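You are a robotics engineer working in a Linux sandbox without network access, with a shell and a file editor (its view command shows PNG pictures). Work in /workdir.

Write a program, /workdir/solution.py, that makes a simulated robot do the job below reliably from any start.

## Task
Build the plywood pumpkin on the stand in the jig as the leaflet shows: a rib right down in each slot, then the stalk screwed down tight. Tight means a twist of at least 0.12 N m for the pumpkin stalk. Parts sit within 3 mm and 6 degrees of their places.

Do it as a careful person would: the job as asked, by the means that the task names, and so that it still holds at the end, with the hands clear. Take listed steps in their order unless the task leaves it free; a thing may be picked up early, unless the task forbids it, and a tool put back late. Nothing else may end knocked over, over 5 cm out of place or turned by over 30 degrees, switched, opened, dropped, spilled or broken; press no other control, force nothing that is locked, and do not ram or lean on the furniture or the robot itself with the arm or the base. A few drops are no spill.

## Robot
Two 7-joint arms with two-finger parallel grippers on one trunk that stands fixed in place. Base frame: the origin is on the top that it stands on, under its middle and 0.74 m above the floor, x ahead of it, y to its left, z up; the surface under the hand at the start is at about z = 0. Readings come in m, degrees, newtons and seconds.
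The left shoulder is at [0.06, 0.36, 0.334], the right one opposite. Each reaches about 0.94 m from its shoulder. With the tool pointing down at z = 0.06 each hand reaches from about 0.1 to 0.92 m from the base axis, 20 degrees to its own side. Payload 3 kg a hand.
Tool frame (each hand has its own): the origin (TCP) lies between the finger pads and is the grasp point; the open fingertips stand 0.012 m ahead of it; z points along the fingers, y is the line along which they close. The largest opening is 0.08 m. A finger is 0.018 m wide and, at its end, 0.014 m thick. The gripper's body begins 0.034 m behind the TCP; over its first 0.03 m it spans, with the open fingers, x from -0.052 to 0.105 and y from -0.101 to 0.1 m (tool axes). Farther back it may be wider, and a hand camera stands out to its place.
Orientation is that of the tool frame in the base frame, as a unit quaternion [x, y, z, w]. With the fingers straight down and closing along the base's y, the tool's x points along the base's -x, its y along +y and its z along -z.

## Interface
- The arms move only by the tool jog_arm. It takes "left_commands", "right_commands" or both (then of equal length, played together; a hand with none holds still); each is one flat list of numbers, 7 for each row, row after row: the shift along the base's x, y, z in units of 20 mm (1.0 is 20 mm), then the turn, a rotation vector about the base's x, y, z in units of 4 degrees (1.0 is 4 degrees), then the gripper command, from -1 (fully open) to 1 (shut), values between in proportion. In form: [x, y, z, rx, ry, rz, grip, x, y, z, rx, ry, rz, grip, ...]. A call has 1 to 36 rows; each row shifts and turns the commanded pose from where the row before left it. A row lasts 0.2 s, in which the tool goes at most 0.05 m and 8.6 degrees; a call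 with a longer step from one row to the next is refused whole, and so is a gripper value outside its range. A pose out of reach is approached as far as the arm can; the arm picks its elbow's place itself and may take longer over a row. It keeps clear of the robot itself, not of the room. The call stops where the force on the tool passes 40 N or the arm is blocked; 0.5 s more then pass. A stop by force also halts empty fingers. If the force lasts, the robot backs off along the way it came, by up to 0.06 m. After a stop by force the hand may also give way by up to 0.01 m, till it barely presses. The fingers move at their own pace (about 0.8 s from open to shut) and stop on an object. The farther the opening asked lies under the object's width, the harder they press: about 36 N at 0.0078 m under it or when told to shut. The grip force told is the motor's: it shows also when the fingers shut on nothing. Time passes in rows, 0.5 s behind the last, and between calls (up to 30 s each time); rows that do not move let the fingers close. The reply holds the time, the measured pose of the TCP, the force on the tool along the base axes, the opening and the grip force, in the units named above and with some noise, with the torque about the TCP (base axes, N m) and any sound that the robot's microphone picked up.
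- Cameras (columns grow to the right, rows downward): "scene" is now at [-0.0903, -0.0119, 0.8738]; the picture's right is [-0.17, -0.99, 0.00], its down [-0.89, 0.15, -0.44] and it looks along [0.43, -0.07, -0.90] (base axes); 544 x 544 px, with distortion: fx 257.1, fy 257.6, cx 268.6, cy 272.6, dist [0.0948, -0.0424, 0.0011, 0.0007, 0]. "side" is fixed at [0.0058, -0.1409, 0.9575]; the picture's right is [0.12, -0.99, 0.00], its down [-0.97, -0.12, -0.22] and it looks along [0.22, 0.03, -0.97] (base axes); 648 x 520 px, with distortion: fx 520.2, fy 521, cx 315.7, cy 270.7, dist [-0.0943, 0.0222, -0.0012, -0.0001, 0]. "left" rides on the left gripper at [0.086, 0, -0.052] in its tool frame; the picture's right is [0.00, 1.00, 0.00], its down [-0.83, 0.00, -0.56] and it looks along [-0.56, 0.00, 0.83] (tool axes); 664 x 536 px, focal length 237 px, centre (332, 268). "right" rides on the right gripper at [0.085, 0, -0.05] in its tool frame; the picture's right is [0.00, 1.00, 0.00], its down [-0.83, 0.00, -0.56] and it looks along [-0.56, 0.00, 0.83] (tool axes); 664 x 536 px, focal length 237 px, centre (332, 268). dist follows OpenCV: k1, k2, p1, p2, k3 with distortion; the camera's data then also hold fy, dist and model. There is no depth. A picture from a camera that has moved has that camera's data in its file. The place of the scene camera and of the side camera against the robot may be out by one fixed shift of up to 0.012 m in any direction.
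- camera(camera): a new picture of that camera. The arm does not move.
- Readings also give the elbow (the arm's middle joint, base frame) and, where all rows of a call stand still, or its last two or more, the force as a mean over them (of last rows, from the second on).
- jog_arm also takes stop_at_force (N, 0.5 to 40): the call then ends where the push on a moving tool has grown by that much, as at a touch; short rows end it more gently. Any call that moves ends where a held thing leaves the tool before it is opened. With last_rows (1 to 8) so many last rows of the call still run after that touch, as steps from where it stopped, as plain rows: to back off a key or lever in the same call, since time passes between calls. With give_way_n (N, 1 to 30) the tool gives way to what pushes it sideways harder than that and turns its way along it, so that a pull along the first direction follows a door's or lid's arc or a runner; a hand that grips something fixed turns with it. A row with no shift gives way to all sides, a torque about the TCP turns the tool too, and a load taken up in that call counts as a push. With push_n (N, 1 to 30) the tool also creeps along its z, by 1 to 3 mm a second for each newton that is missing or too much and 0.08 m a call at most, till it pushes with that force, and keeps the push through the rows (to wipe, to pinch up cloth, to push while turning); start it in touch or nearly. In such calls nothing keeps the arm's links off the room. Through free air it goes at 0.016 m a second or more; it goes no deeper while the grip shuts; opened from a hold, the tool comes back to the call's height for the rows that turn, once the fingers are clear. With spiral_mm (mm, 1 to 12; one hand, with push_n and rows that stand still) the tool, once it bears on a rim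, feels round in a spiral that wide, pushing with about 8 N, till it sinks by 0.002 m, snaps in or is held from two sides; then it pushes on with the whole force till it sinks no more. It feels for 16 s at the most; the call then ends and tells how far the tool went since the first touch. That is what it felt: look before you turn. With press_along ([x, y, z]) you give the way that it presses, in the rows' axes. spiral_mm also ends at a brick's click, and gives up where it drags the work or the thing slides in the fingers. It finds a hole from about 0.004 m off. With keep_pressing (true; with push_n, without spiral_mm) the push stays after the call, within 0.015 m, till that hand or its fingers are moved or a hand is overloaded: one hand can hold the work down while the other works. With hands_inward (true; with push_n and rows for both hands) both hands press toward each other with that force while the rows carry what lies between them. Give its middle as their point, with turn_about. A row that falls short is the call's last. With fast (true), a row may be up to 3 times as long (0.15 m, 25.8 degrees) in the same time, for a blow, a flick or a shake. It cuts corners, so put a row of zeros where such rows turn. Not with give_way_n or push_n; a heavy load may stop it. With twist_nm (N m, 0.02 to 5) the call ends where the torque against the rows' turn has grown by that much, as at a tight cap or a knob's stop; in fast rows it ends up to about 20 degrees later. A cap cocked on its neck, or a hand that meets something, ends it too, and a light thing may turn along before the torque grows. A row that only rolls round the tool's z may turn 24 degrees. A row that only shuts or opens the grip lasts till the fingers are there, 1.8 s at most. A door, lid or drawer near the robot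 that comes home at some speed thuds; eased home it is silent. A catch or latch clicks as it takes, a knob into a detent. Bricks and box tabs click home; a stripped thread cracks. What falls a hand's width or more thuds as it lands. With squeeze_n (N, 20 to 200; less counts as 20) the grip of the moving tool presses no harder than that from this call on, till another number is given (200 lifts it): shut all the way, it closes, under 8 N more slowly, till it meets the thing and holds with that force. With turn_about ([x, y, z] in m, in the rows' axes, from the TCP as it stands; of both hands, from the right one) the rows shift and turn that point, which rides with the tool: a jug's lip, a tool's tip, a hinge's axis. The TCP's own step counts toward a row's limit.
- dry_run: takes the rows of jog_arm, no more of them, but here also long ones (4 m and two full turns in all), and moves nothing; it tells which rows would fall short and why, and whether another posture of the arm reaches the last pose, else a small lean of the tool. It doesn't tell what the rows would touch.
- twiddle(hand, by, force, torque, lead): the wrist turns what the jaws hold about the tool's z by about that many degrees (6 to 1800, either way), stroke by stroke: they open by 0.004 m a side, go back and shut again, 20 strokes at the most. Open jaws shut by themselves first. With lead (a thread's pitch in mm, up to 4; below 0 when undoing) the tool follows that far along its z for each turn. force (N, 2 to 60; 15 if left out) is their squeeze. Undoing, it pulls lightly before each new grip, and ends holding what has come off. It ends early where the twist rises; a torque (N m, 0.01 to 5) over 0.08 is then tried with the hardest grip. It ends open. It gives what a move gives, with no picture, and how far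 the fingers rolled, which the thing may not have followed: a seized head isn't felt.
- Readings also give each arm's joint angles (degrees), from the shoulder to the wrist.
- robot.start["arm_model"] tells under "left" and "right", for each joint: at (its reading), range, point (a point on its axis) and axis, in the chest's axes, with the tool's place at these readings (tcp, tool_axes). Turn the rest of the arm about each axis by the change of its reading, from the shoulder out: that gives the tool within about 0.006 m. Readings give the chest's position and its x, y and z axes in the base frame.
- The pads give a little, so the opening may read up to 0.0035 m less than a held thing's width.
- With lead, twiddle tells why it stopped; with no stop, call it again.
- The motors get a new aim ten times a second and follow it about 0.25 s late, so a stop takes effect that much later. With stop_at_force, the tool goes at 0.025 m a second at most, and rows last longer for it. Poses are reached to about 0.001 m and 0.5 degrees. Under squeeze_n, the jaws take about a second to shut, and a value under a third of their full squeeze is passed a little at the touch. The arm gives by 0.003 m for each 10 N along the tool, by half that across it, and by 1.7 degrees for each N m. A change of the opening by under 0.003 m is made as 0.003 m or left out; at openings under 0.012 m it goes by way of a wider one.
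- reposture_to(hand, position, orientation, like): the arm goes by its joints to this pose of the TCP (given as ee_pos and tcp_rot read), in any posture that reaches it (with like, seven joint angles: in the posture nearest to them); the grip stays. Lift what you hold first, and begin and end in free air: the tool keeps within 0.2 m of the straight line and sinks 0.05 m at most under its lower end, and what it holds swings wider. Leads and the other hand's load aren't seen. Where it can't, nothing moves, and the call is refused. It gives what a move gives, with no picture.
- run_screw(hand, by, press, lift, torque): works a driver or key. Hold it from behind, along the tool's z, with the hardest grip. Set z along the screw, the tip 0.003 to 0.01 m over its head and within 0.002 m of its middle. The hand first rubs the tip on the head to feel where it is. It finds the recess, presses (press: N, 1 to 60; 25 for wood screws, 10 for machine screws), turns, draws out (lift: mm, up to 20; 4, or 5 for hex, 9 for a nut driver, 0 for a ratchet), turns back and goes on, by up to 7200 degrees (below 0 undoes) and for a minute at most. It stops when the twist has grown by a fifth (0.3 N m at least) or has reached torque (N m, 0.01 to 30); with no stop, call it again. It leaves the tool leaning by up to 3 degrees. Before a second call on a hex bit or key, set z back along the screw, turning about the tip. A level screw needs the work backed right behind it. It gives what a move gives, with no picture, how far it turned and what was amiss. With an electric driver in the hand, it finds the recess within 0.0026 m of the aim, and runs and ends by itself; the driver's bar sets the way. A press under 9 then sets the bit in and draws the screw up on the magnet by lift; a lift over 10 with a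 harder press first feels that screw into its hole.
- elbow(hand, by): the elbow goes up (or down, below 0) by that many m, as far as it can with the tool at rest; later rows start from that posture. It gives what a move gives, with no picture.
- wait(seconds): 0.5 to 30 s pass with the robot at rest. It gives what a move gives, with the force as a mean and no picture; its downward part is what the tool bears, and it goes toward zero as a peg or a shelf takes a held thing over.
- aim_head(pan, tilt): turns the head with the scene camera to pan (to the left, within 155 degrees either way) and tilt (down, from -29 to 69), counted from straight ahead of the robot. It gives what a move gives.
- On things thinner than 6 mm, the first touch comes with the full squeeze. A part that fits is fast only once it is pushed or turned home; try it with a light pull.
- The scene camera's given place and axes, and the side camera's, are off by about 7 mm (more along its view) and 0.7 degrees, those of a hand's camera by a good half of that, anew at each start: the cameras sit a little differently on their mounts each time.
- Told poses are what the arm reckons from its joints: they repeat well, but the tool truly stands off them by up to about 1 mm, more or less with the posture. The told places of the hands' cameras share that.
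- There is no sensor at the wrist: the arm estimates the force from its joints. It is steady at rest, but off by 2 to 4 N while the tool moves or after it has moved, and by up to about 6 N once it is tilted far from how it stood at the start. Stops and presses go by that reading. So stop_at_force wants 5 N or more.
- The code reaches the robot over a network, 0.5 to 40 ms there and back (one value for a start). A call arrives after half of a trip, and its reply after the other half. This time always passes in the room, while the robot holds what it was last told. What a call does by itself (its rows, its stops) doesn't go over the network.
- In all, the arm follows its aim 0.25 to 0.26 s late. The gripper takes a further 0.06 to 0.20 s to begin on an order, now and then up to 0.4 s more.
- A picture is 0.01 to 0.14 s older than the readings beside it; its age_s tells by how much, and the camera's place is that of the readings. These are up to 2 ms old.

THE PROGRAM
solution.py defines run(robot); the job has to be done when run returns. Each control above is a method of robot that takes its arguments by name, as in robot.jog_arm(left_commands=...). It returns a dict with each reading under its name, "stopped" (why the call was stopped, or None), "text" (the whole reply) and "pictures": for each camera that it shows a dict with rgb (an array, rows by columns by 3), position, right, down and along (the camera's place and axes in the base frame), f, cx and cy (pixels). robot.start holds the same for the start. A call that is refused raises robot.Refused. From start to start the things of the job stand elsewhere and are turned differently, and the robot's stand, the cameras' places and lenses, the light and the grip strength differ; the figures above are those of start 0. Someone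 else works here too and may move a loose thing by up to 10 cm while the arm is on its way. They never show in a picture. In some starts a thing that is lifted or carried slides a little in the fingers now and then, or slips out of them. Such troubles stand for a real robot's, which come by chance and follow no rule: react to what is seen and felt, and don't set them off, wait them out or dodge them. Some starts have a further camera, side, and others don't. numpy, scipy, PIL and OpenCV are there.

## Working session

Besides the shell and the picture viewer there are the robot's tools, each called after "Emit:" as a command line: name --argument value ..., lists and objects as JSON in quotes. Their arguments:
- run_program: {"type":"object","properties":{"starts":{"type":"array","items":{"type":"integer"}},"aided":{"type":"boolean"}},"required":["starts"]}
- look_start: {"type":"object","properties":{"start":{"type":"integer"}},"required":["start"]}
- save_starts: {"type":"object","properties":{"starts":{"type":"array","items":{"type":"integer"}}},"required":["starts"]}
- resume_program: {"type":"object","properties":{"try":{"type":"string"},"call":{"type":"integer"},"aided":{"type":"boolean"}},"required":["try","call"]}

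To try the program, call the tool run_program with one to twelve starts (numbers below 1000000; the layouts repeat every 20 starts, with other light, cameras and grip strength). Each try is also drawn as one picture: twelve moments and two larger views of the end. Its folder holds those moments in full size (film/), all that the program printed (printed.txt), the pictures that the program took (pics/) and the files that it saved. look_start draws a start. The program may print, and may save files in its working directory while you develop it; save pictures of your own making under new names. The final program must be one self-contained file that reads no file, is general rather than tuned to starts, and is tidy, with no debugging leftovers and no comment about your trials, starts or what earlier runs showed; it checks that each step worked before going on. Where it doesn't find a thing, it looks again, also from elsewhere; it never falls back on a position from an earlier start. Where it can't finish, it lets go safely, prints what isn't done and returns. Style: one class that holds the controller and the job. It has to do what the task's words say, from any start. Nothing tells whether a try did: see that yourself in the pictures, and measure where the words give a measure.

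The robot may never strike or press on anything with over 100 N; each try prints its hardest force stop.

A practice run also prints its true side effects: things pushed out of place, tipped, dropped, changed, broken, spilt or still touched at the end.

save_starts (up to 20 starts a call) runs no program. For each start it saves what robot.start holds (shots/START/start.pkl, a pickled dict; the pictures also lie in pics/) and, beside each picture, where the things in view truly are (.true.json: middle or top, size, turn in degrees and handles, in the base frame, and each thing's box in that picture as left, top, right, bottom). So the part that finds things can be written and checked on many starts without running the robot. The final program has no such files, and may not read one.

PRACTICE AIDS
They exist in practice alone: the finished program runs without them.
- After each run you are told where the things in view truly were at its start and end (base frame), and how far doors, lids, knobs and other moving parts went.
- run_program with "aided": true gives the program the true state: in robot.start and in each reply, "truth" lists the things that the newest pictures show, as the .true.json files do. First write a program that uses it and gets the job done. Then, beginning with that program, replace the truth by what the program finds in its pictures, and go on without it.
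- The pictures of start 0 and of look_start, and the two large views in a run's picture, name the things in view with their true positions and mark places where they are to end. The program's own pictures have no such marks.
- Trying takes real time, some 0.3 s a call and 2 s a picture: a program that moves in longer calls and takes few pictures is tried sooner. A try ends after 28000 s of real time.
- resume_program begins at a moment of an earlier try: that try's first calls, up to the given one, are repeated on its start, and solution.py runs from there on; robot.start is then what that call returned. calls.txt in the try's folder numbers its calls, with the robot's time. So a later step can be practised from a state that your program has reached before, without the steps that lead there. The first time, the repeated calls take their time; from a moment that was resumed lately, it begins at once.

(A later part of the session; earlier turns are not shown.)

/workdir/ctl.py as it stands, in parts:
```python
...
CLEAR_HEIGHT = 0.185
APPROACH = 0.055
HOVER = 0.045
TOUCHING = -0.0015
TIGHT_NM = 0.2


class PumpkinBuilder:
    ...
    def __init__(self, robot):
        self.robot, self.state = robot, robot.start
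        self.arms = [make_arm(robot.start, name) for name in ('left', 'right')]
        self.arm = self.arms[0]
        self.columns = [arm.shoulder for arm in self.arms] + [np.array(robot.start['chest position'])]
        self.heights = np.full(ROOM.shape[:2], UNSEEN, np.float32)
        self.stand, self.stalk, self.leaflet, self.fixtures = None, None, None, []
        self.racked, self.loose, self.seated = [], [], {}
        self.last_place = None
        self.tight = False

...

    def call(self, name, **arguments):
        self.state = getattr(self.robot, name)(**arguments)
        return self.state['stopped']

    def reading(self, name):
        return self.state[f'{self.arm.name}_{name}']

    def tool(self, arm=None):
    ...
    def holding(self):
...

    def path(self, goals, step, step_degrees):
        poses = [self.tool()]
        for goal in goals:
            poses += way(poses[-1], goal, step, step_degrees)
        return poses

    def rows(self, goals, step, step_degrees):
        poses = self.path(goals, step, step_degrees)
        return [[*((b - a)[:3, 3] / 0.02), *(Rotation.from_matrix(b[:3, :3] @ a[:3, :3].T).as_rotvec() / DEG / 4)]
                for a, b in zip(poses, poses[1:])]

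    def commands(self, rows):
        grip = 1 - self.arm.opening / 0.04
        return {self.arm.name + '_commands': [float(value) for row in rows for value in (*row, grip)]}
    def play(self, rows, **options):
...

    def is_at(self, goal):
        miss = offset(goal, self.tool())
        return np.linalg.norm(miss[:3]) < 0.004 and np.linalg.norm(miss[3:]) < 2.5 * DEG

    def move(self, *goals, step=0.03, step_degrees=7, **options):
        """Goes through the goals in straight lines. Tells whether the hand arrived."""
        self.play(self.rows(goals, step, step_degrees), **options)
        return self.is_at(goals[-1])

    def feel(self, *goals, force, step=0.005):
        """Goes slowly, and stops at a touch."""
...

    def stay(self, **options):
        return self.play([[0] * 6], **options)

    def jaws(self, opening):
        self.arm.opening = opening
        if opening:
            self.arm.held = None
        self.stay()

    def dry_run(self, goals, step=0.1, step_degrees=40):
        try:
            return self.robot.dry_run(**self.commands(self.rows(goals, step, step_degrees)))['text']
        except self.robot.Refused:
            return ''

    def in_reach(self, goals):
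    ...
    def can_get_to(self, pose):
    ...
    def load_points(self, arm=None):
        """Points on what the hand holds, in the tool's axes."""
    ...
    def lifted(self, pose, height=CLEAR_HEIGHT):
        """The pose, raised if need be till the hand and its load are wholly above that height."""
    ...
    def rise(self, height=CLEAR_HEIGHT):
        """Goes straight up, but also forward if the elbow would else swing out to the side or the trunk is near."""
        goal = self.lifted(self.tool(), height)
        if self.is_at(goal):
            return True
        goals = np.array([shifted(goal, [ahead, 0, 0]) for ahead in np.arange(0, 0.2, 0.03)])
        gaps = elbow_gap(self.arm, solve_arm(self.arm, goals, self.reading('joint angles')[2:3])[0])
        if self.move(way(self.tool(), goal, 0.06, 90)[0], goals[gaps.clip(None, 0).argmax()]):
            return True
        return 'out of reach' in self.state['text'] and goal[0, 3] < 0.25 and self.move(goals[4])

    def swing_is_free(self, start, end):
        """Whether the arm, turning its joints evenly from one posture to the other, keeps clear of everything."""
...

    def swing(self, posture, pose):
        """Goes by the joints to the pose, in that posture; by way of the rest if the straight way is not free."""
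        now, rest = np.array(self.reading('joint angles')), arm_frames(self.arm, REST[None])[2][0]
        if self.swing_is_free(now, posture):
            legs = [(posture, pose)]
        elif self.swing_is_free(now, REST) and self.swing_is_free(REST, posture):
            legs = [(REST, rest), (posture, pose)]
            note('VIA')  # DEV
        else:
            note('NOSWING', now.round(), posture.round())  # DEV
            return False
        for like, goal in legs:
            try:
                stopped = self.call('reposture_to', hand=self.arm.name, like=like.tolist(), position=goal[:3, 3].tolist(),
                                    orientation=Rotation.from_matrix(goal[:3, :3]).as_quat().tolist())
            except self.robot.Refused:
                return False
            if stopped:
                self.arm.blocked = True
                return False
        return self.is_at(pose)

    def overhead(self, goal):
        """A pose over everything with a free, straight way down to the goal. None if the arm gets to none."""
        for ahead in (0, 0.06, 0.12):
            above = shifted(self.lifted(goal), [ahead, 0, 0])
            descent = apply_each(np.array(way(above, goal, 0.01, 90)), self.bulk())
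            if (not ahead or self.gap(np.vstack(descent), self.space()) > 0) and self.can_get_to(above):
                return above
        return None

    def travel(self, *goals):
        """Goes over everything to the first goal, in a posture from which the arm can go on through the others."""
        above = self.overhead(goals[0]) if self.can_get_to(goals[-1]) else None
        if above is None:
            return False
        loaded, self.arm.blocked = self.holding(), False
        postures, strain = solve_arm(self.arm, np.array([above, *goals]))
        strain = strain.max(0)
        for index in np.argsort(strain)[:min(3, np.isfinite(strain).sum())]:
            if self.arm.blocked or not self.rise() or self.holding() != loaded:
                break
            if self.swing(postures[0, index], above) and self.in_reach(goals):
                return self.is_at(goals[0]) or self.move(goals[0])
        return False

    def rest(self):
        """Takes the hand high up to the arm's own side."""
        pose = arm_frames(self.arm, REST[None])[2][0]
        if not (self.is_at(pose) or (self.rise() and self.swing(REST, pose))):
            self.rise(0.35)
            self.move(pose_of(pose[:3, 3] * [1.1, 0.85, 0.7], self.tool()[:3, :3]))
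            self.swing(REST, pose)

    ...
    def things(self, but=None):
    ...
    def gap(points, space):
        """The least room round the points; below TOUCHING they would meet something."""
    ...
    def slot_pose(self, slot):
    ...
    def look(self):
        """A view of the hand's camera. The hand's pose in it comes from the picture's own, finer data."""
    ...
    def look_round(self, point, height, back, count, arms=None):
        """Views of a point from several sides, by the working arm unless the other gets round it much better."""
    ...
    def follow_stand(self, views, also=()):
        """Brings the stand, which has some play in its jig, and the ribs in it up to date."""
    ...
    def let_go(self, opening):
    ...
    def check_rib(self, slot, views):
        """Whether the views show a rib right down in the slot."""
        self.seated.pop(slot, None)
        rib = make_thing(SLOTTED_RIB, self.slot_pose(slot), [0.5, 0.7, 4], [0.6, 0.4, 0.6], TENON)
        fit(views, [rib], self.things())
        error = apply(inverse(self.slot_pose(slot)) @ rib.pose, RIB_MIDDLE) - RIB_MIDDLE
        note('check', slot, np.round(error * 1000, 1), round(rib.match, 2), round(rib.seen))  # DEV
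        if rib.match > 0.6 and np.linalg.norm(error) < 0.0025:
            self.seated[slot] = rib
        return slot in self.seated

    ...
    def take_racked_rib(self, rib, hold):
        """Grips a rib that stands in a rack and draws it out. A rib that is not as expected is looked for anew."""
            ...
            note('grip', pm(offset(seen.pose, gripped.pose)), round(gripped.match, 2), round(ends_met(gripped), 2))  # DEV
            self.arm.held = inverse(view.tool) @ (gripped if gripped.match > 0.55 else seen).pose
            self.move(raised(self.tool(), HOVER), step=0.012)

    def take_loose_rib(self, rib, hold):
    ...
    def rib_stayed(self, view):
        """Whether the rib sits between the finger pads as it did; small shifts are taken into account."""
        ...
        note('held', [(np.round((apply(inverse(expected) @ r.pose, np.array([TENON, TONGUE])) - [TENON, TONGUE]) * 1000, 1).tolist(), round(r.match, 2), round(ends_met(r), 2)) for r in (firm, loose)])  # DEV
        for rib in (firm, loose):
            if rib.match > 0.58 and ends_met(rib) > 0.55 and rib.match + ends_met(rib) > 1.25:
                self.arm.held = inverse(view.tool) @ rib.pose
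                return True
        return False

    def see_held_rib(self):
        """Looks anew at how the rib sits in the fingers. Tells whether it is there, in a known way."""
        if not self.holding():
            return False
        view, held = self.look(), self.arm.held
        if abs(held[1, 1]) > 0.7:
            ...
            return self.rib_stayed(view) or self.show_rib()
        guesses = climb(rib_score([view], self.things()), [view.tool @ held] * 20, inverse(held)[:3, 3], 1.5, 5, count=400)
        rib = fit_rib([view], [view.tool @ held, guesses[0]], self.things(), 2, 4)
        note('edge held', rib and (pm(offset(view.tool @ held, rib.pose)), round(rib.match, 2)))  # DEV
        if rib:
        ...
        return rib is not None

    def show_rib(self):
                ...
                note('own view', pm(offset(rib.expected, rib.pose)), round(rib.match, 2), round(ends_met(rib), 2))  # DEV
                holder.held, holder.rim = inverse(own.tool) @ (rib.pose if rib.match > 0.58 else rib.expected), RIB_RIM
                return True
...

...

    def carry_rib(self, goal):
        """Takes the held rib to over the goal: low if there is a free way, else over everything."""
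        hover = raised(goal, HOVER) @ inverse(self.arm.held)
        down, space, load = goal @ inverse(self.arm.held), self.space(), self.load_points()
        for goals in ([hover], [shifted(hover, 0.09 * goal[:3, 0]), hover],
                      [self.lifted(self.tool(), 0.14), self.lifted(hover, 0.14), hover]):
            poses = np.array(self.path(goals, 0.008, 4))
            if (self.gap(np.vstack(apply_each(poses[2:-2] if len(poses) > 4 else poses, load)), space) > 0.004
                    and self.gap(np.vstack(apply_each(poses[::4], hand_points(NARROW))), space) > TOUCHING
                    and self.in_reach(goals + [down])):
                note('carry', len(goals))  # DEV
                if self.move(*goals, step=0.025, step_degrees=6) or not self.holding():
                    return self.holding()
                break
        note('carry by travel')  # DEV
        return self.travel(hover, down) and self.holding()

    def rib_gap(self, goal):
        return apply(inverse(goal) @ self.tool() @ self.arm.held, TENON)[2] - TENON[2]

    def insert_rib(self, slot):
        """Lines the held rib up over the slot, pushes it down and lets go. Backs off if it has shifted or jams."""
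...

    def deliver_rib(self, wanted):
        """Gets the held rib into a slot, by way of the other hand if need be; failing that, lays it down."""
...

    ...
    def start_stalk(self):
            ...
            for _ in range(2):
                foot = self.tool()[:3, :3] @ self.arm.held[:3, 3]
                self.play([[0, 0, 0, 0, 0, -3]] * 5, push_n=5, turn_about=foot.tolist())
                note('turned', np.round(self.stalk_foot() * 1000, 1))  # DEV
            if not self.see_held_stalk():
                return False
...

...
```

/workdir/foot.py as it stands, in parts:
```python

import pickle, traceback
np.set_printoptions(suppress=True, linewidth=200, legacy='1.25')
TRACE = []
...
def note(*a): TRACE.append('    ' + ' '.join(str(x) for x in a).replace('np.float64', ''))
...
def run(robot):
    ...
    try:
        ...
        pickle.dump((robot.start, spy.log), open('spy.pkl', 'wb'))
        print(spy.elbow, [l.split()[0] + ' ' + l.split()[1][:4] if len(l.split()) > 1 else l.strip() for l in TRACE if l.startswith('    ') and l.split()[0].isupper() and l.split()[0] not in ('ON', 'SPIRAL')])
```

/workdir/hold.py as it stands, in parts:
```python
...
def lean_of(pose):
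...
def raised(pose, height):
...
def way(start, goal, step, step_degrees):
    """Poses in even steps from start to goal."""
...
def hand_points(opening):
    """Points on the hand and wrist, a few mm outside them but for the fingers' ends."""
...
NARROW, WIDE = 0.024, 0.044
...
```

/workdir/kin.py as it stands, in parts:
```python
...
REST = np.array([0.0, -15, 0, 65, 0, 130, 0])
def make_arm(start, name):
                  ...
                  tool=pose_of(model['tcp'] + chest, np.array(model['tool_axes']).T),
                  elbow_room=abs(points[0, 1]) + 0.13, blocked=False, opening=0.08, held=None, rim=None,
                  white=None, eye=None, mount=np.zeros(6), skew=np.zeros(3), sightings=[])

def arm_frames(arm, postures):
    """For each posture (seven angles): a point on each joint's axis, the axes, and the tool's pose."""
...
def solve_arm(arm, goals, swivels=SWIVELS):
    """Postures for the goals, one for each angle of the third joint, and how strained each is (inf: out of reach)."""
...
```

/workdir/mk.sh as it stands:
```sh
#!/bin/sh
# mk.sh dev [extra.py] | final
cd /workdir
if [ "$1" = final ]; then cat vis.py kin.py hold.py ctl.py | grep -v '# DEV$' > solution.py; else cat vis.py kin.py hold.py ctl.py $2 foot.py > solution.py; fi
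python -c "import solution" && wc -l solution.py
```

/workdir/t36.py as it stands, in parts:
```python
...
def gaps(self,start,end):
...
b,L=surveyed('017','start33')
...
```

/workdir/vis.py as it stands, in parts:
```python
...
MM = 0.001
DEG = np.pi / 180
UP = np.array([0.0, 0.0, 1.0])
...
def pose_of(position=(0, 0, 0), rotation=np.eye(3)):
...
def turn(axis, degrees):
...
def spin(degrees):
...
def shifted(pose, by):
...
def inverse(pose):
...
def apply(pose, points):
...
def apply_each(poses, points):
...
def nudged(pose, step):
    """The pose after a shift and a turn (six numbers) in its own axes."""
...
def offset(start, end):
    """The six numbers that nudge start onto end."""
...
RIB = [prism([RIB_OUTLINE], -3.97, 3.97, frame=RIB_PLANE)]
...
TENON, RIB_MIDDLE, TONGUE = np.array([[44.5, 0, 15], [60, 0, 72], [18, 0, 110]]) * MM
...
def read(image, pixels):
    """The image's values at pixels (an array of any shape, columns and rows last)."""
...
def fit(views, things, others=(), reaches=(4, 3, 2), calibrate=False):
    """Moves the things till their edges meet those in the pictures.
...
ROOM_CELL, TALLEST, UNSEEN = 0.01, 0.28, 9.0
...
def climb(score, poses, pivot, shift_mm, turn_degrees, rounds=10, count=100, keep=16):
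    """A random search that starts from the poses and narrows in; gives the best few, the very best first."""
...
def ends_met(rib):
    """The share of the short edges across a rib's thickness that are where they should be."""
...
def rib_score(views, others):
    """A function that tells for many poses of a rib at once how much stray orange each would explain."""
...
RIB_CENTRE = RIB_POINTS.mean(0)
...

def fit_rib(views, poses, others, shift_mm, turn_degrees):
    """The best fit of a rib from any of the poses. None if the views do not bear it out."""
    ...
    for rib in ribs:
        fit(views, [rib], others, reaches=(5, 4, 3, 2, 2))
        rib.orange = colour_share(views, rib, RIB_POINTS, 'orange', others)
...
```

```bash
cd /workdir && python - <<'EOF'
s=open('ctl.py').read()
def rep(a,b):
    global s
    assert s.count(a)==1,(s.count(a),a)
    s=s.replace(a,b)
def between(a,b,new):
    global s
    i=s.index(a); j=s.index(b,i); s=s[:i]+new+s[j:]
rep("""HOVER = 0.045
""","""HOVER = 0.045
OUTBOARD = pose_of([0.02, 0, 0])  # a rib's foot passes the hub only this far out from its slot
LEAD_IN = 0.0116
PECKS = ([(0, 0), (0, 0), (-0.3, 0.4), (-0.3, -0.4)], [(0, 0), (0.6, 0), (0, 0.9), (0, -0.9), (-0.8, 0)])
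""")
rep("""        self.arm = self.arms[0]
        self.columns""","""        self.arm = self.arms[0]
        for arm in self.arms:
            arm.aim = self.tool(arm)
        self.columns""")
between("    def call(self","    def reading(",'''    def call(self, name, aim=None, **arguments):
        """Works a control. The hand scatters round its aim, so the aim is kept for as long as readings bear it out."""
        self.state = getattr(self.robot, name)(**arguments)
        self.arm.aim = self.tool()
        if aim is not None and not self.state['stopped']:
            miss = offset(aim, self.tool())
            if np.linalg.norm(miss[:3]) < 1.6 * MM and np.linalg.norm(miss[3:]) < 0.7 * DEG:
                self.arm.aim = nudged(aim, 0.2 * miss)
        return self.state['stopped']

''')
between("    def path(self","    def is_at(",'''    def path(self, goals, step, step_degrees):
        poses = [self.arm.aim]
        for goal in goals:
            poses += way(poses[-1], goal, step, step_degrees)
        return poses

    def commands(self, poses):
        """The rows that lead from each of the poses to the next."""
        rows = [[*((b - a)[:3, 3] / 0.02), *(Rotation.from_matrix(b[:3, :3] @ a[:3, :3].T).as_rotvec() / DEG / 4),
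                 1 - self.arm.opening / 0.04] for a, b in zip(poses, poses[1:])]
        return {self.arm.name + '_commands': np.ravel(rows).tolist()}

''')
rep("""        self.play(self.rows(goals, step, step_degrees), **options)
        return self.is_at""","""        poses = self.path(goals, step, step_degrees)
        for first in range(0, len(poses) - 1, 36):
            part = poses[first:first + 37]
            if self.call('jog_arm', part[-1], **self.commands(part), **options):
                break
        return self.is_at""")
between("    def stay(self","    def jaws(","")
rep("""            self.arm.held = None
        self.stay()""","""            self.arm.held = None
        self.move(self.arm.aim)""")
rep("self.commands(self.rows(goals, step, step_degrees))","self.commands(self.path(goals, step, step_degrees))")
rep("""        if self.move(way(self.tool(), goal, 0.06, 90)[0], goals[gaps.clip(None, 0).argmax()]):
""","""        first = max(way(self.tool(), goal, 0.06, 90)[0], self.lifted(self.tool(), 0.135), key=lambda pose: pose[2, 3])
        if self.move(first, goals[gaps.clip(None, 0).argmax()]):
""")
between("    def swing(self","    def overhead(",'''    def reposture(self, posture, pose=None):
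        """Goes by the joints to the posture, or to a pose in the posture nearest to it. Tells whether it did."""
        pose = arm_frames(self.arm, posture[None])[2][0] if pose is None else pose
        try:
            self.arm.blocked = bool(self.call('reposture_to', pose, hand=self.arm.name, like=posture.tolist(),
                                              position=pose[:3, 3].tolist(),
                                              orientation=Rotation.from_matrix(pose[:3, :3]).as_quat().tolist()))
        except self.robot.Refused:
            return False
        return self.is_at(pose) and not self.arm.blocked

    def turn_joints(self, posture, pose=None):
        """Goes by the joints at one go; in stages if the upper arm has too far to unwind for that."""
        stages = np.linspace(self.reading('joint angles'), posture, 5)
        if self.reposture(posture, pose):
            return True
        wound = abs(stages[0, 2] - posture[2]) > 60 and not self.arm.blocked
        wound and note('STAGES')  # DEV
        return wound and all(self.reposture(stage) for stage in stages[1:-1]) and self.reposture(posture, pose)

    def swing(self, posture, pose=None):
        """Goes by the joints to the pose, in that posture; by way of the rest if the straight way is not free."""
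        now = np.array(self.reading('joint angles'))
        if self.swing_is_free(now, posture):
            return self.turn_joints(posture, pose)
        note('via', now.round(), posture.round())  # DEV
        return (self.swing_is_free(now, REST) and self.swing_is_free(REST, posture)
                and self.turn_joints(REST) and self.turn_joints(posture, pose))

''')
rep("    def overhead(self, goal):","    def overhead(self, goal, height):")
rep("shifted(self.lifted(goal), [ahead, 0, 0])\n            descent","shifted(self.lifted(goal, height), [ahead, 0, 0])\n            descent")
between("        above = self.overhead(goals[0]) if","    def rest(",'''        loaded, self.arm.blocked, swung = self.holding(), False, False
        for height in (CLEAR_HEIGHT, TALLEST + 0.02) if self.can_get_to(goals[-1]) else ():
            above = None if swung else self.overhead(goals[0], height)
            if above is None:
                break
            postures, strain = solve_arm(self.arm, np.array([above, *goals]))
            strain = strain.max(0)
            for index in np.argsort(strain)[:min(3, np.isfinite(strain).sum())]:
                if self.arm.blocked or not self.rise(height) or self.holding() != loaded:
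                    return False
                if self.swing(postures[0, index], above):
                    if self.in_reach(goals):
                        return self.is_at(goals[0]) or self.move(goals[0])
                    swung = True
        return False

''')
rep("""        if not (self.is_at(pose) or (self.rise() and self.swing(REST, pose))):
            self.rise(0.35)
            self.move(pose_of(pose[:3, 3] * [1.1, 0.85, 0.7], self.tool()[:3, :3]))
            self.swing(REST, pose)""","""        if not (self.is_at(pose) or any(self.rise(height) and self.swing(REST) for height in (CLEAR_HEIGHT, 0.35))):
            note('RESTJOG')  # DEV
            self.move(pose_of(pose[:3, 3] * [1.1, 0.85, 0.7], self.tool()[:3, :3]))
            self.swing(REST)""")
rep("""            self.arm.held = inverse(view.tool) @ (gripped if gripped.match > 0.55 else seen).pose
""","""            self.arm.held = inverse(view.tool) @ (gripped if gripped.match > 0.55 else seen).pose
            self.arm.matches += [gripped.match] * (gripped.match > 0.55)
""")
between("        for rib in (firm, loose):","    def see_held_rib(",'''        for rib in (firm, loose):
            if self.is_convincing(rib):
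                self.arm.held = inverse(view.tool) @ rib.pose
                return True
        return False

    def is_convincing(self, rib):
        """Whether a held rib's fit is about as good as this camera gives for a rib whose place is known."""
        return rib.match / np.median(self.arm.matches or 0.82) + 0.3 * ends_met(rib) > 1.04

''')
between("        guesses = climb(rib_score([view]","        note('edge held'",'''        tips = pose_of([0, 0, 0.009])
        guesses = [view.tool @ tips @ pose_of(rotation=turn([0, 1, 0], droop) @ turn(UP, twist)) @ inverse(tips) @ held
                   for droop, twist in product(range(-40, 41, 8), range(-10, 11, 5))]
        rib = fit_rib([view], guesses, self.things(), 3, 5, reaches=(12, 9, 6, 4, 3, 2, 2))
''')
between("    def carry_rib(self","    def rib_gap(",'''    def carry_rib(self, goal):
        """Takes the held rib to over the goal: low if it is low and there is a free way, else over everything."""
        hold, space, load = inverse(self.arm.held), self.space(), self.load_points()
        hover = raised(goal, HOVER)
        low = apply(self.tool(), load)[:, 2].min() < 0.09 and lean_of(self.tool()) < 30
        for goals in ([hover @ hold], [hover @ pose_of([0.09, 0, 0]) @ hold, hover @ hold]) if low else ():
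            poses = np.array(self.path(goals, 0.008, 4))
            if (self.gap(np.vstack(apply_each(poses[2:-2] if len(poses) > 4 else poses, load)), space) > 0.004
                    and self.gap(np.vstack(apply_each(poses[::4], hand_points(NARROW))), space) > TOUCHING
                    and self.in_reach(goals + [goal @ hold])):
                note('carry', len(goals))  # DEV
                return self.move(*goals, step=0.025, step_degrees=6) and self.holding()
        note('carry by travel')  # DEV
        if not self.travel(self.lifted(hover @ OUTBOARD @ hold, 0.135), hover @ OUTBOARD @ hold, goal @ hold):
            return False
        return (self.holding() and self.rib_stayed(self.look())
                and self.feel(hover @ OUTBOARD @ hold, hover @ hold, force=8) and self.holding())

''')
between("    def insert_rib(self","    def deliver_rib(",'''    def push_rib_down(self, goal, asides):
        """Lowers the rib into its slot. Where it lands on a rim, lifts it and tries again, a hair (mm) aside."""
        for aside in asides:
            line = goal @ pose_of(np.r_[aside, 0] * MM) @ inverse(self.arm.held)
            if self.feel(raised(line, 0.017), force=8, step=0.003):
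                self.feel(raised(line, -0.004), force=6, step=0.0015)
            note('gap', round(self.rib_gap(goal) * 1000, 1), np.round((apply(inverse(goal) @ self.tool() @ self.arm.held, np.array([TENON, TONGUE])) - [TENON, TONGUE])[:, :2] * 1000, 1).tolist())  # DEV
            if 0.0015 < self.rib_gap(goal) < LEAD_IN and self.holding():
                self.feel(raised(self.tool(), -0.005 - self.rib_gap(goal)), force=13, step=0.001)
                note('firm', round(self.rib_gap(goal) * 1000, 1))  # DEV
            if not (0.008 < self.rib_gap(goal) < 0.015 and self.holding()):
                return

    def insert_rib(self, slot):
        """Lines the held rib up over the slot, pushes it down and lets go. Backs off if it has shifted or won't go."""
        if not self.carry_rib(self.slot_pose(slot)):
            return
        stand_seen = True
        for asides in PECKS:
            view = self.look()
            stand_seen = self.follow_stand([view], [Record(shape=RIB, pose=view.tool @ self.arm.held)])
            if not (stand_seen and self.rib_stayed(view)):
                break
            goal = self.slot_pose(slot)
            self.last_place = apply(goal, RIB_CENTRE)
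            self.push_rib_down(goal, asides)
            if self.rib_gap(goal) < 0.008 or not self.holding():
                self.let_go(NARROW)
                view = self.look()
                self.follow_stand([view], [Record(shape=RIB, pose=goal)])
                self.check_rib(slot, [view])
                slot in self.seated or note('NOT SEATED', slot)  # DEV
                return
            self.move(raised(self.tool(), HOVER - self.rib_gap(goal)), step=0.008)
        note('BACKOFF')  # DEV
        outward = shifted(self.tool(), self.slot_pose(slot)[:3, :3] @ OUTBOARD[:3, 3])
        self.feel(outward, self.lifted(outward, 0.14), force=8)
        if not (stand_seen or self.follow_stand(self.look_round(self.stand.pose[:3, 3], 0.33, 0.13, 3, [self.arm]))):
            raise RuntimeError('the stand has left its place')

''')
rep("(rib.pose if rib.match > 0.58 else rib.expected)","(rib.pose if rib.match > 0.65 else rib.expected)")
rep("""                foot = self.tool()[:3, :3] @ self.arm.held[:3, 3]
                self.play([[0, 0, 0, 0, 0, -3]] * 5, push_n=5, turn_about=foot.tolist())
""","""                foot = self.tool()[:3, :3] @ self.arm.held[:3, 3]
                self.call('jog_arm', push_n=5, turn_about=foot.tolist(),
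                          **self.commands([spin(-angle) for angle in range(0, 61, 12)]))
""")
open('ctl.py','w').write(s)
s=open('kin.py').read()
rep("blocked=False, opening=0.08, held=None, rim=None,\n                  white=None, eye=None, mount=np.zeros(6), skew=np.zeros(3), sightings=[])","blocked=False, aim=None, opening=0.08, held=None, rim=None,\n                  white=None, eye=None, mount=np.zeros(6), skew=np.zeros(3), sightings=[], matches=[])")
open('kin.py','w').write(s)
s=open('vis.py').read()
rep("def fit_rib(views, poses, others, shift_mm, turn_degrees):","def fit_rib(views, poses, others, shift_mm, turn_degrees, reaches=(5, 4, 3, 2, 2)):")
rep("fit(views, [rib], others, reaches=(5, 4, 3, 2, 2))","fit(views, [rib], others, reaches)")
open('vis.py','w').write(s)
s=open('foot.py').read()
rep("[l.split()[0] + ' ' + l.split()[1][:4] if len(l.split()) > 1 else l.strip() for l in TRACE if l.startswith('    ') and l.split()[0].isupper() and l.split()[0] not in ('ON', 'SPIRAL')]","' '.join([l.split()[0] for l in TRACE if l.startswith('    ') and l.split()[0].isupper() and l.split()[0] not in ('ON',)][:30]), 'pecks', sum(l.startswith('    gap') for l in TRACE)")
rep("import pickle, traceback","import pickle, traceback, warnings\nwarnings.simplefilter('ignore')")
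open('foot.py','w').write(s)
EOF
grep -n "self.play\|self.stay\|self.rows" ctl.py; ./mk.sh dev
```

```text
1932 solution.py
```

```bash
cd /workdir && cat > ed.py <<'EOF'
class F:
    def __init__(s,n): s.n=n; s.s=open(n).read()
    def rep(s,a,b):
        assert s.s.count(a)==1,(s.s.count(a),a); s.s=s.s.replace(a,b); open(s.n,'w').write(s.s)
    def between(s,a,b,new):
        i=s.s.index(a); j=s.s.index(b,i); s.s=s.s[:i]+new+s.s[j:]; open(s.n,'w').write(s.s)
EOF
python - <<'EOF'
from ed import F
c=F('ctl.py')
c.rep("np.ravel(rows).tolist()}","np.ravel(rows).round(5).tolist()}")
c.rep("""            if 0.0015 < self.rib_gap(goal) < LEAD_IN and self.holding():
                self.feel(raised(self.tool(), -0.005 - self.rib_gap(goal)), force=13, step=0.001)
                note('firm', round(self.rib_gap(goal) * 1000, 1))  # DEV
""","""            for entered, force in ((LEAD_IN, 13), (0.008, 22)):
                if 0.0015 < self.rib_gap(goal) < entered and self.holding():
                    self.feel(raised(self.tool(), -force / 3000 - self.rib_gap(goal)), force=force, step=0.001)
                    note('firm', force, round(self.rib_gap(goal) * 1000, 1))  # DEV
""")
c.rep("np.linalg.norm(error) < 0.0025:","np.linalg.norm(error) < 0.0025 and error[2] < 0.0015:")
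EOF
./mk.sh dev
```

```text
1933 solution.py
```

Emit:
run_program --starts '[28,33,34]' --aided true

```text
start 28: the program ran to its end; ended at 104 s after 95 calls; force stops 0; side effects: pk rib3 is still touched; picture: runs/020_start28/film.png
truly, at the start (base frame, m): pumpkin rib middle [0.25, 0.051, 0.067], turned 90.0 degrees; pumpkin rib middle [0.315, 0.051, 0.067], turned 90.0 degrees; pumpkin rib middle [0.38, 0.051, 0.067], turned 90.0 degrees; pumpkin rib middle [0.25, -0.321, 0.067], turned -90.0 degrees; pumpkin rib middle [0.315, -0.321, 0.067], turned -90.0 degrees; pumpkin rib middle [0.38, -0.321, 0.067], turned -90.0 degrees; pumpkin stalk middle [0.067, -0.179, 0.021], turned 42.0 degrees; pumpkin leaflet middle [0.542, -0.126, 0.133], turned -86.0 degrees; slotted oak stand middle [0.315, -0.135, 0.064], turned -90.0 degrees; bow-tie wedge middle [0.345, 0.2, 0.007], turned -20.0 degrees
truly, at the end (base frame, m): pumpkin rib middle [0.25, 0.051, 0.067], turned 90.0 degrees; pumpkin rib middle [0.315, 0.051, 0.067], turned 90.0 degrees; pumpkin rib middle [0.38, 0.051, 0.067], turned 90.0 degrees; pumpkin rib middle [0.25, -0.321, 0.067], turned -90.0 degrees; pumpkin rib middle [0.315, -0.321, 0.067], turned -90.0 degrees; pumpkin rib middle [0.38, -0.321, 0.067], turned -90.0 degrees; pumpkin stalk middle [0.067, -0.179, 0.021], turned 42.0 degrees; bow-tie wedge middle [0.345, 0.2, 0.007], turned -20.0 degrees; bow-tie wedge middle [0.275, 0.2, 0.007], turned -120.0 degrees; slotted oak stand middle [0.315, -0.135, 0.064], turned -90.0 degrees; grooved frame rail middle [0.31, 0.27, 0.011], turned 0.0 degrees; pumpkin leaflet middle [0.542, -0.126, 0.133], turned -86.0 degrees; grooved frame rail middle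 [0.31, 0.34, 0.011], turned 0.0 degrees
Traceback (most recent call last):
  File "solution.py", line 1927, in run
    real_run(spy)
    ~~~~~~~~^^^^^
  File "solution.py", line 1889, in run
    PumpkinBuilder(robot).run()
    ~~~~~~~~~~~~~~~~~~~~~~~~~^^
  File "solution.py", line 1876, in run
    self.set_ribs()
    ~~~~~~~~~~~~~^^
  File "solution.py", line 1721, in set_ribs
    self.deliver_rib(self.fetch_rib())
                     ~~~~~~~~~~~~~~^^
  File "solution.py", line 1514, in fetch_rib
    self.take_racked_rib(plan.part, plan.hold)
    ~~~~~~~~~~~~~~~~~~~~^^^^^^^^^^^^^^^^^^^^^^
  File "solution.py", line 1490, in take_racked_rib
    self.arm.matches += [gripped.match] * (gripped.match > 0.55)
                        ~~~~~~~~~~~~~~~~^~~~~~~~~~~~~~~~~~~~~~~~
TypeError: can't multiply sequence by non-int of type 'numpy.bool'

-0.3722  pecks 0

start 33: the program ran to its end; ended at 102 s after 95 calls; force stops 0; side effects: pk rib3 is still touched; picture: runs/020_start33/film.png
truly, at the start (base frame, m): pumpkin rib middle [0.25, 0.051, 0.067], turned 90.0 degrees; pumpkin rib middle [0.315, 0.051, 0.067], turned 90.0 degrees; pumpkin rib middle [0.38, 0.051, 0.067], turned 90.0 degrees; pumpkin rib middle [0.25, -0.321, 0.067], turned -90.0 degrees; pumpkin rib middle [0.315, -0.321, 0.067], turned -90.0 degrees; pumpkin rib middle [0.38, -0.321, 0.067], turned -90.0 degrees; pumpkin stalk middle [0.163, -0.212, 0.021], turned 121.0 degrees; pumpkin leaflet middle [0.526, -0.142, 0.133], turned -93.0 degrees; bow-tie wedge middle [0.345, 0.2, 0.007], turned -20.0 degrees; slotted oak stand middle [0.315, -0.135, 0.064], turned -90.0 degrees
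truly, at the end (base frame, m): pumpkin rib middle [0.25, 0.051, 0.067], turned 90.0 degrees; pumpkin rib middle [0.315, 0.051, 0.067], turned 90.0 degrees; pumpkin rib middle [0.38, 0.051, 0.067], turned 90.0 degrees; pumpkin rib middle [0.25, -0.321, 0.067], turned -90.0 degrees; pumpkin rib middle [0.315, -0.321, 0.067], turned -90.0 degrees; pumpkin rib middle [0.38, -0.321, 0.067], turned -90.0 degrees; pumpkin stalk middle [0.163, -0.212, 0.021], turned 121.0 degrees; bow-tie wedge middle [0.345, 0.2, 0.007], turned -20.0 degrees; bow-tie wedge middle [0.275, 0.2, 0.007], turned -120.0 degrees; slotted oak stand middle [0.315, -0.135, 0.064], turned -90.0 degrees; grooved frame rail middle [0.31, 0.27, 0.011], turned 0.0 degrees; pumpkin leaflet middle [0.526, -0.142, 0.133], turned -93.0 degrees; grooved frame rail middle [0.31, 0.34, 0.011], turned 0.0 degrees
Traceback (most recent call last):
  File "solution.py", line 1927, in run
    real_run(spy)
    ~~~~~~~~^^^^^
  File "solution.py", line 1889, in run
    PumpkinBuilder(robot).run()
    ~~~~~~~~~~~~~~~~~~~~~~~~~^^
  File "solution.py", line 1876, in run
    self.set_ribs()
    ~~~~~~~~~~~~~^^
  File "solution.py", line 1721, in set_ribs
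    self.deliver_rib(self.fetch_rib())
                     ~~~~~~~~~~~~~~^^
  File "solution.py", line 1514, in fetch_rib
    self.take_racked_rib(plan.part, plan.hold)
    ~~~~~~~~~~~~~~~~~~~~^^^^^^^^^^^^^^^^^^^^^^
  File "solution.py", line 1490, in take_racked_rib
    self.arm.matches += [gripped.match] * (gripped.match > 0.55)
                        ~~~~~~~~~~~~~~~~^~~~~~~~~~~~~~~~~~~~~~~~
TypeError: can't multiply sequence by non-int of type 'numpy.bool'

-0.3729  pecks 0

start 34: the program ran to its end; ended at 105 s after 95 calls; force stops 0; side effects: pk rib3 is still touched; picture: runs/020_start34/film.png
truly, at the start (base frame, m): pumpkin rib middle [0.3, 0.051, 0.067], turned 90.0 degrees; pumpkin rib middle [0.365, 0.051, 0.067], turned 90.0 degrees; pumpkin rib middle [0.43, 0.051, 0.067], turned 90.0 degrees; pumpkin rib middle [0.3, -0.321, 0.067], turned -90.0 degrees; pumpkin rib middle [0.365, -0.321, 0.067], turned -90.0 degrees; pumpkin rib middle [0.43, -0.321, 0.067], turned -90.0 degrees; pumpkin stalk middle [0.229, -0.311, 0.021], turned 127.0 degrees; pumpkin leaflet middle [0.583, -0.149, 0.133], turned -97.0 degrees; slotted oak stand middle [0.365, -0.135, 0.064], turned -90.0 degrees; bow-tie wedge middle [0.395, 0.2, 0.007], turned -20.0 degrees; bow-tie wedge middle [0.325, 0.2, 0.007], turned -120.0 degrees; grooved frame rail middle [0.36, 0.27, 0.011], turned 0.0 degrees
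truly, at the end (base frame, m): pumpkin rib middle [0.3, 0.051, 0.067], turned 90.0 degrees; pumpkin rib middle [0.365, 0.051, 0.067], turned 90.0 degrees; pumpkin rib middle [0.43, 0.051, 0.067], turned 90.0 degrees; pumpkin rib middle [0.3, -0.321, 0.067], turned -90.0 degrees; pumpkin rib middle [0.365, -0.321, 0.067], turned -90.0 degrees; pumpkin rib middle [0.43, -0.321, 0.067], turned -90.0 degrees; pumpkin stalk middle [0.229, -0.311, 0.021], turned 127.0 degrees; bow-tie wedge middle [0.395, 0.2, 0.007], turned -20.0 degrees; bow-tie wedge middle [0.325, 0.2, 0.007], turned -120.0 degrees; slotted oak stand middle [0.365, -0.135, 0.064], turned -90.0 degrees; grooved frame rail middle [0.36, 0.27, 0.011], turned 0.0 degrees; pumpkin leaflet middle [0.583, -0.149, 0.133], turned -97.0 degrees; grooved frame rail middle [0.36, 0.34, 0.011], turned 0.0 degrees
Traceback (most recent call last):
  File "solution.py", line 1927, in run
    real_run(spy)
    ~~~~~~~~^^^^^
  File "solution.py", line 1889, in run
    PumpkinBuilder(robot).run()
    ~~~~~~~~~~~~~~~~~~~~~~~~~^^
  File "solution.py", line 1876, in run
    self.set_ribs()
    ~~~~~~~~~~~~~^^
  File "solution.py", line 1721, in set_ribs
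    self.deliver_rib(self.fetch_rib())
                     ~~~~~~~~~~~~~~^^
  File "solution.py", line 1514, in fetch_rib
    self.take_racked_rib(plan.part, plan.hold)
    ~~~~~~~~~~~~~~~~~~~~^^^^^^^^^^^^^^^^^^^^^^
  File "solution.py", line 1490, in take_racked_rib
    self.arm.matches += [gripped.match] * (gripped.match > 0.55)
                        ~~~~~~~~~~~~~~~~^~~~~~~~~~~~~~~~~~~~~~~~
TypeError: can't multiply sequence by non-int of type 'numpy.bool'

-0.3761  pecks 0
```

```bash
cd /workdir && wc -l vis.py kin.py hold.py ctl.py foot.py dev.py && cat mk.sh
```

```text
   753 vis.py
    79 kin.py
   123 hold.py
   934 ctl.py
    44 foot.py
    71 dev.py
  2004 total
#!/bin/sh
# mk.sh dev [extra.py] | final
cd /workdir
if [ "$1" = final ]; then cat vis.py kin.py hold.py ctl.py | grep -v '# DEV$' > solution.py; else cat vis.py kin.py hold.py ctl.py $2 foot.py > solution.py; fi
python -c "import solution" && wc -l solution.py
```

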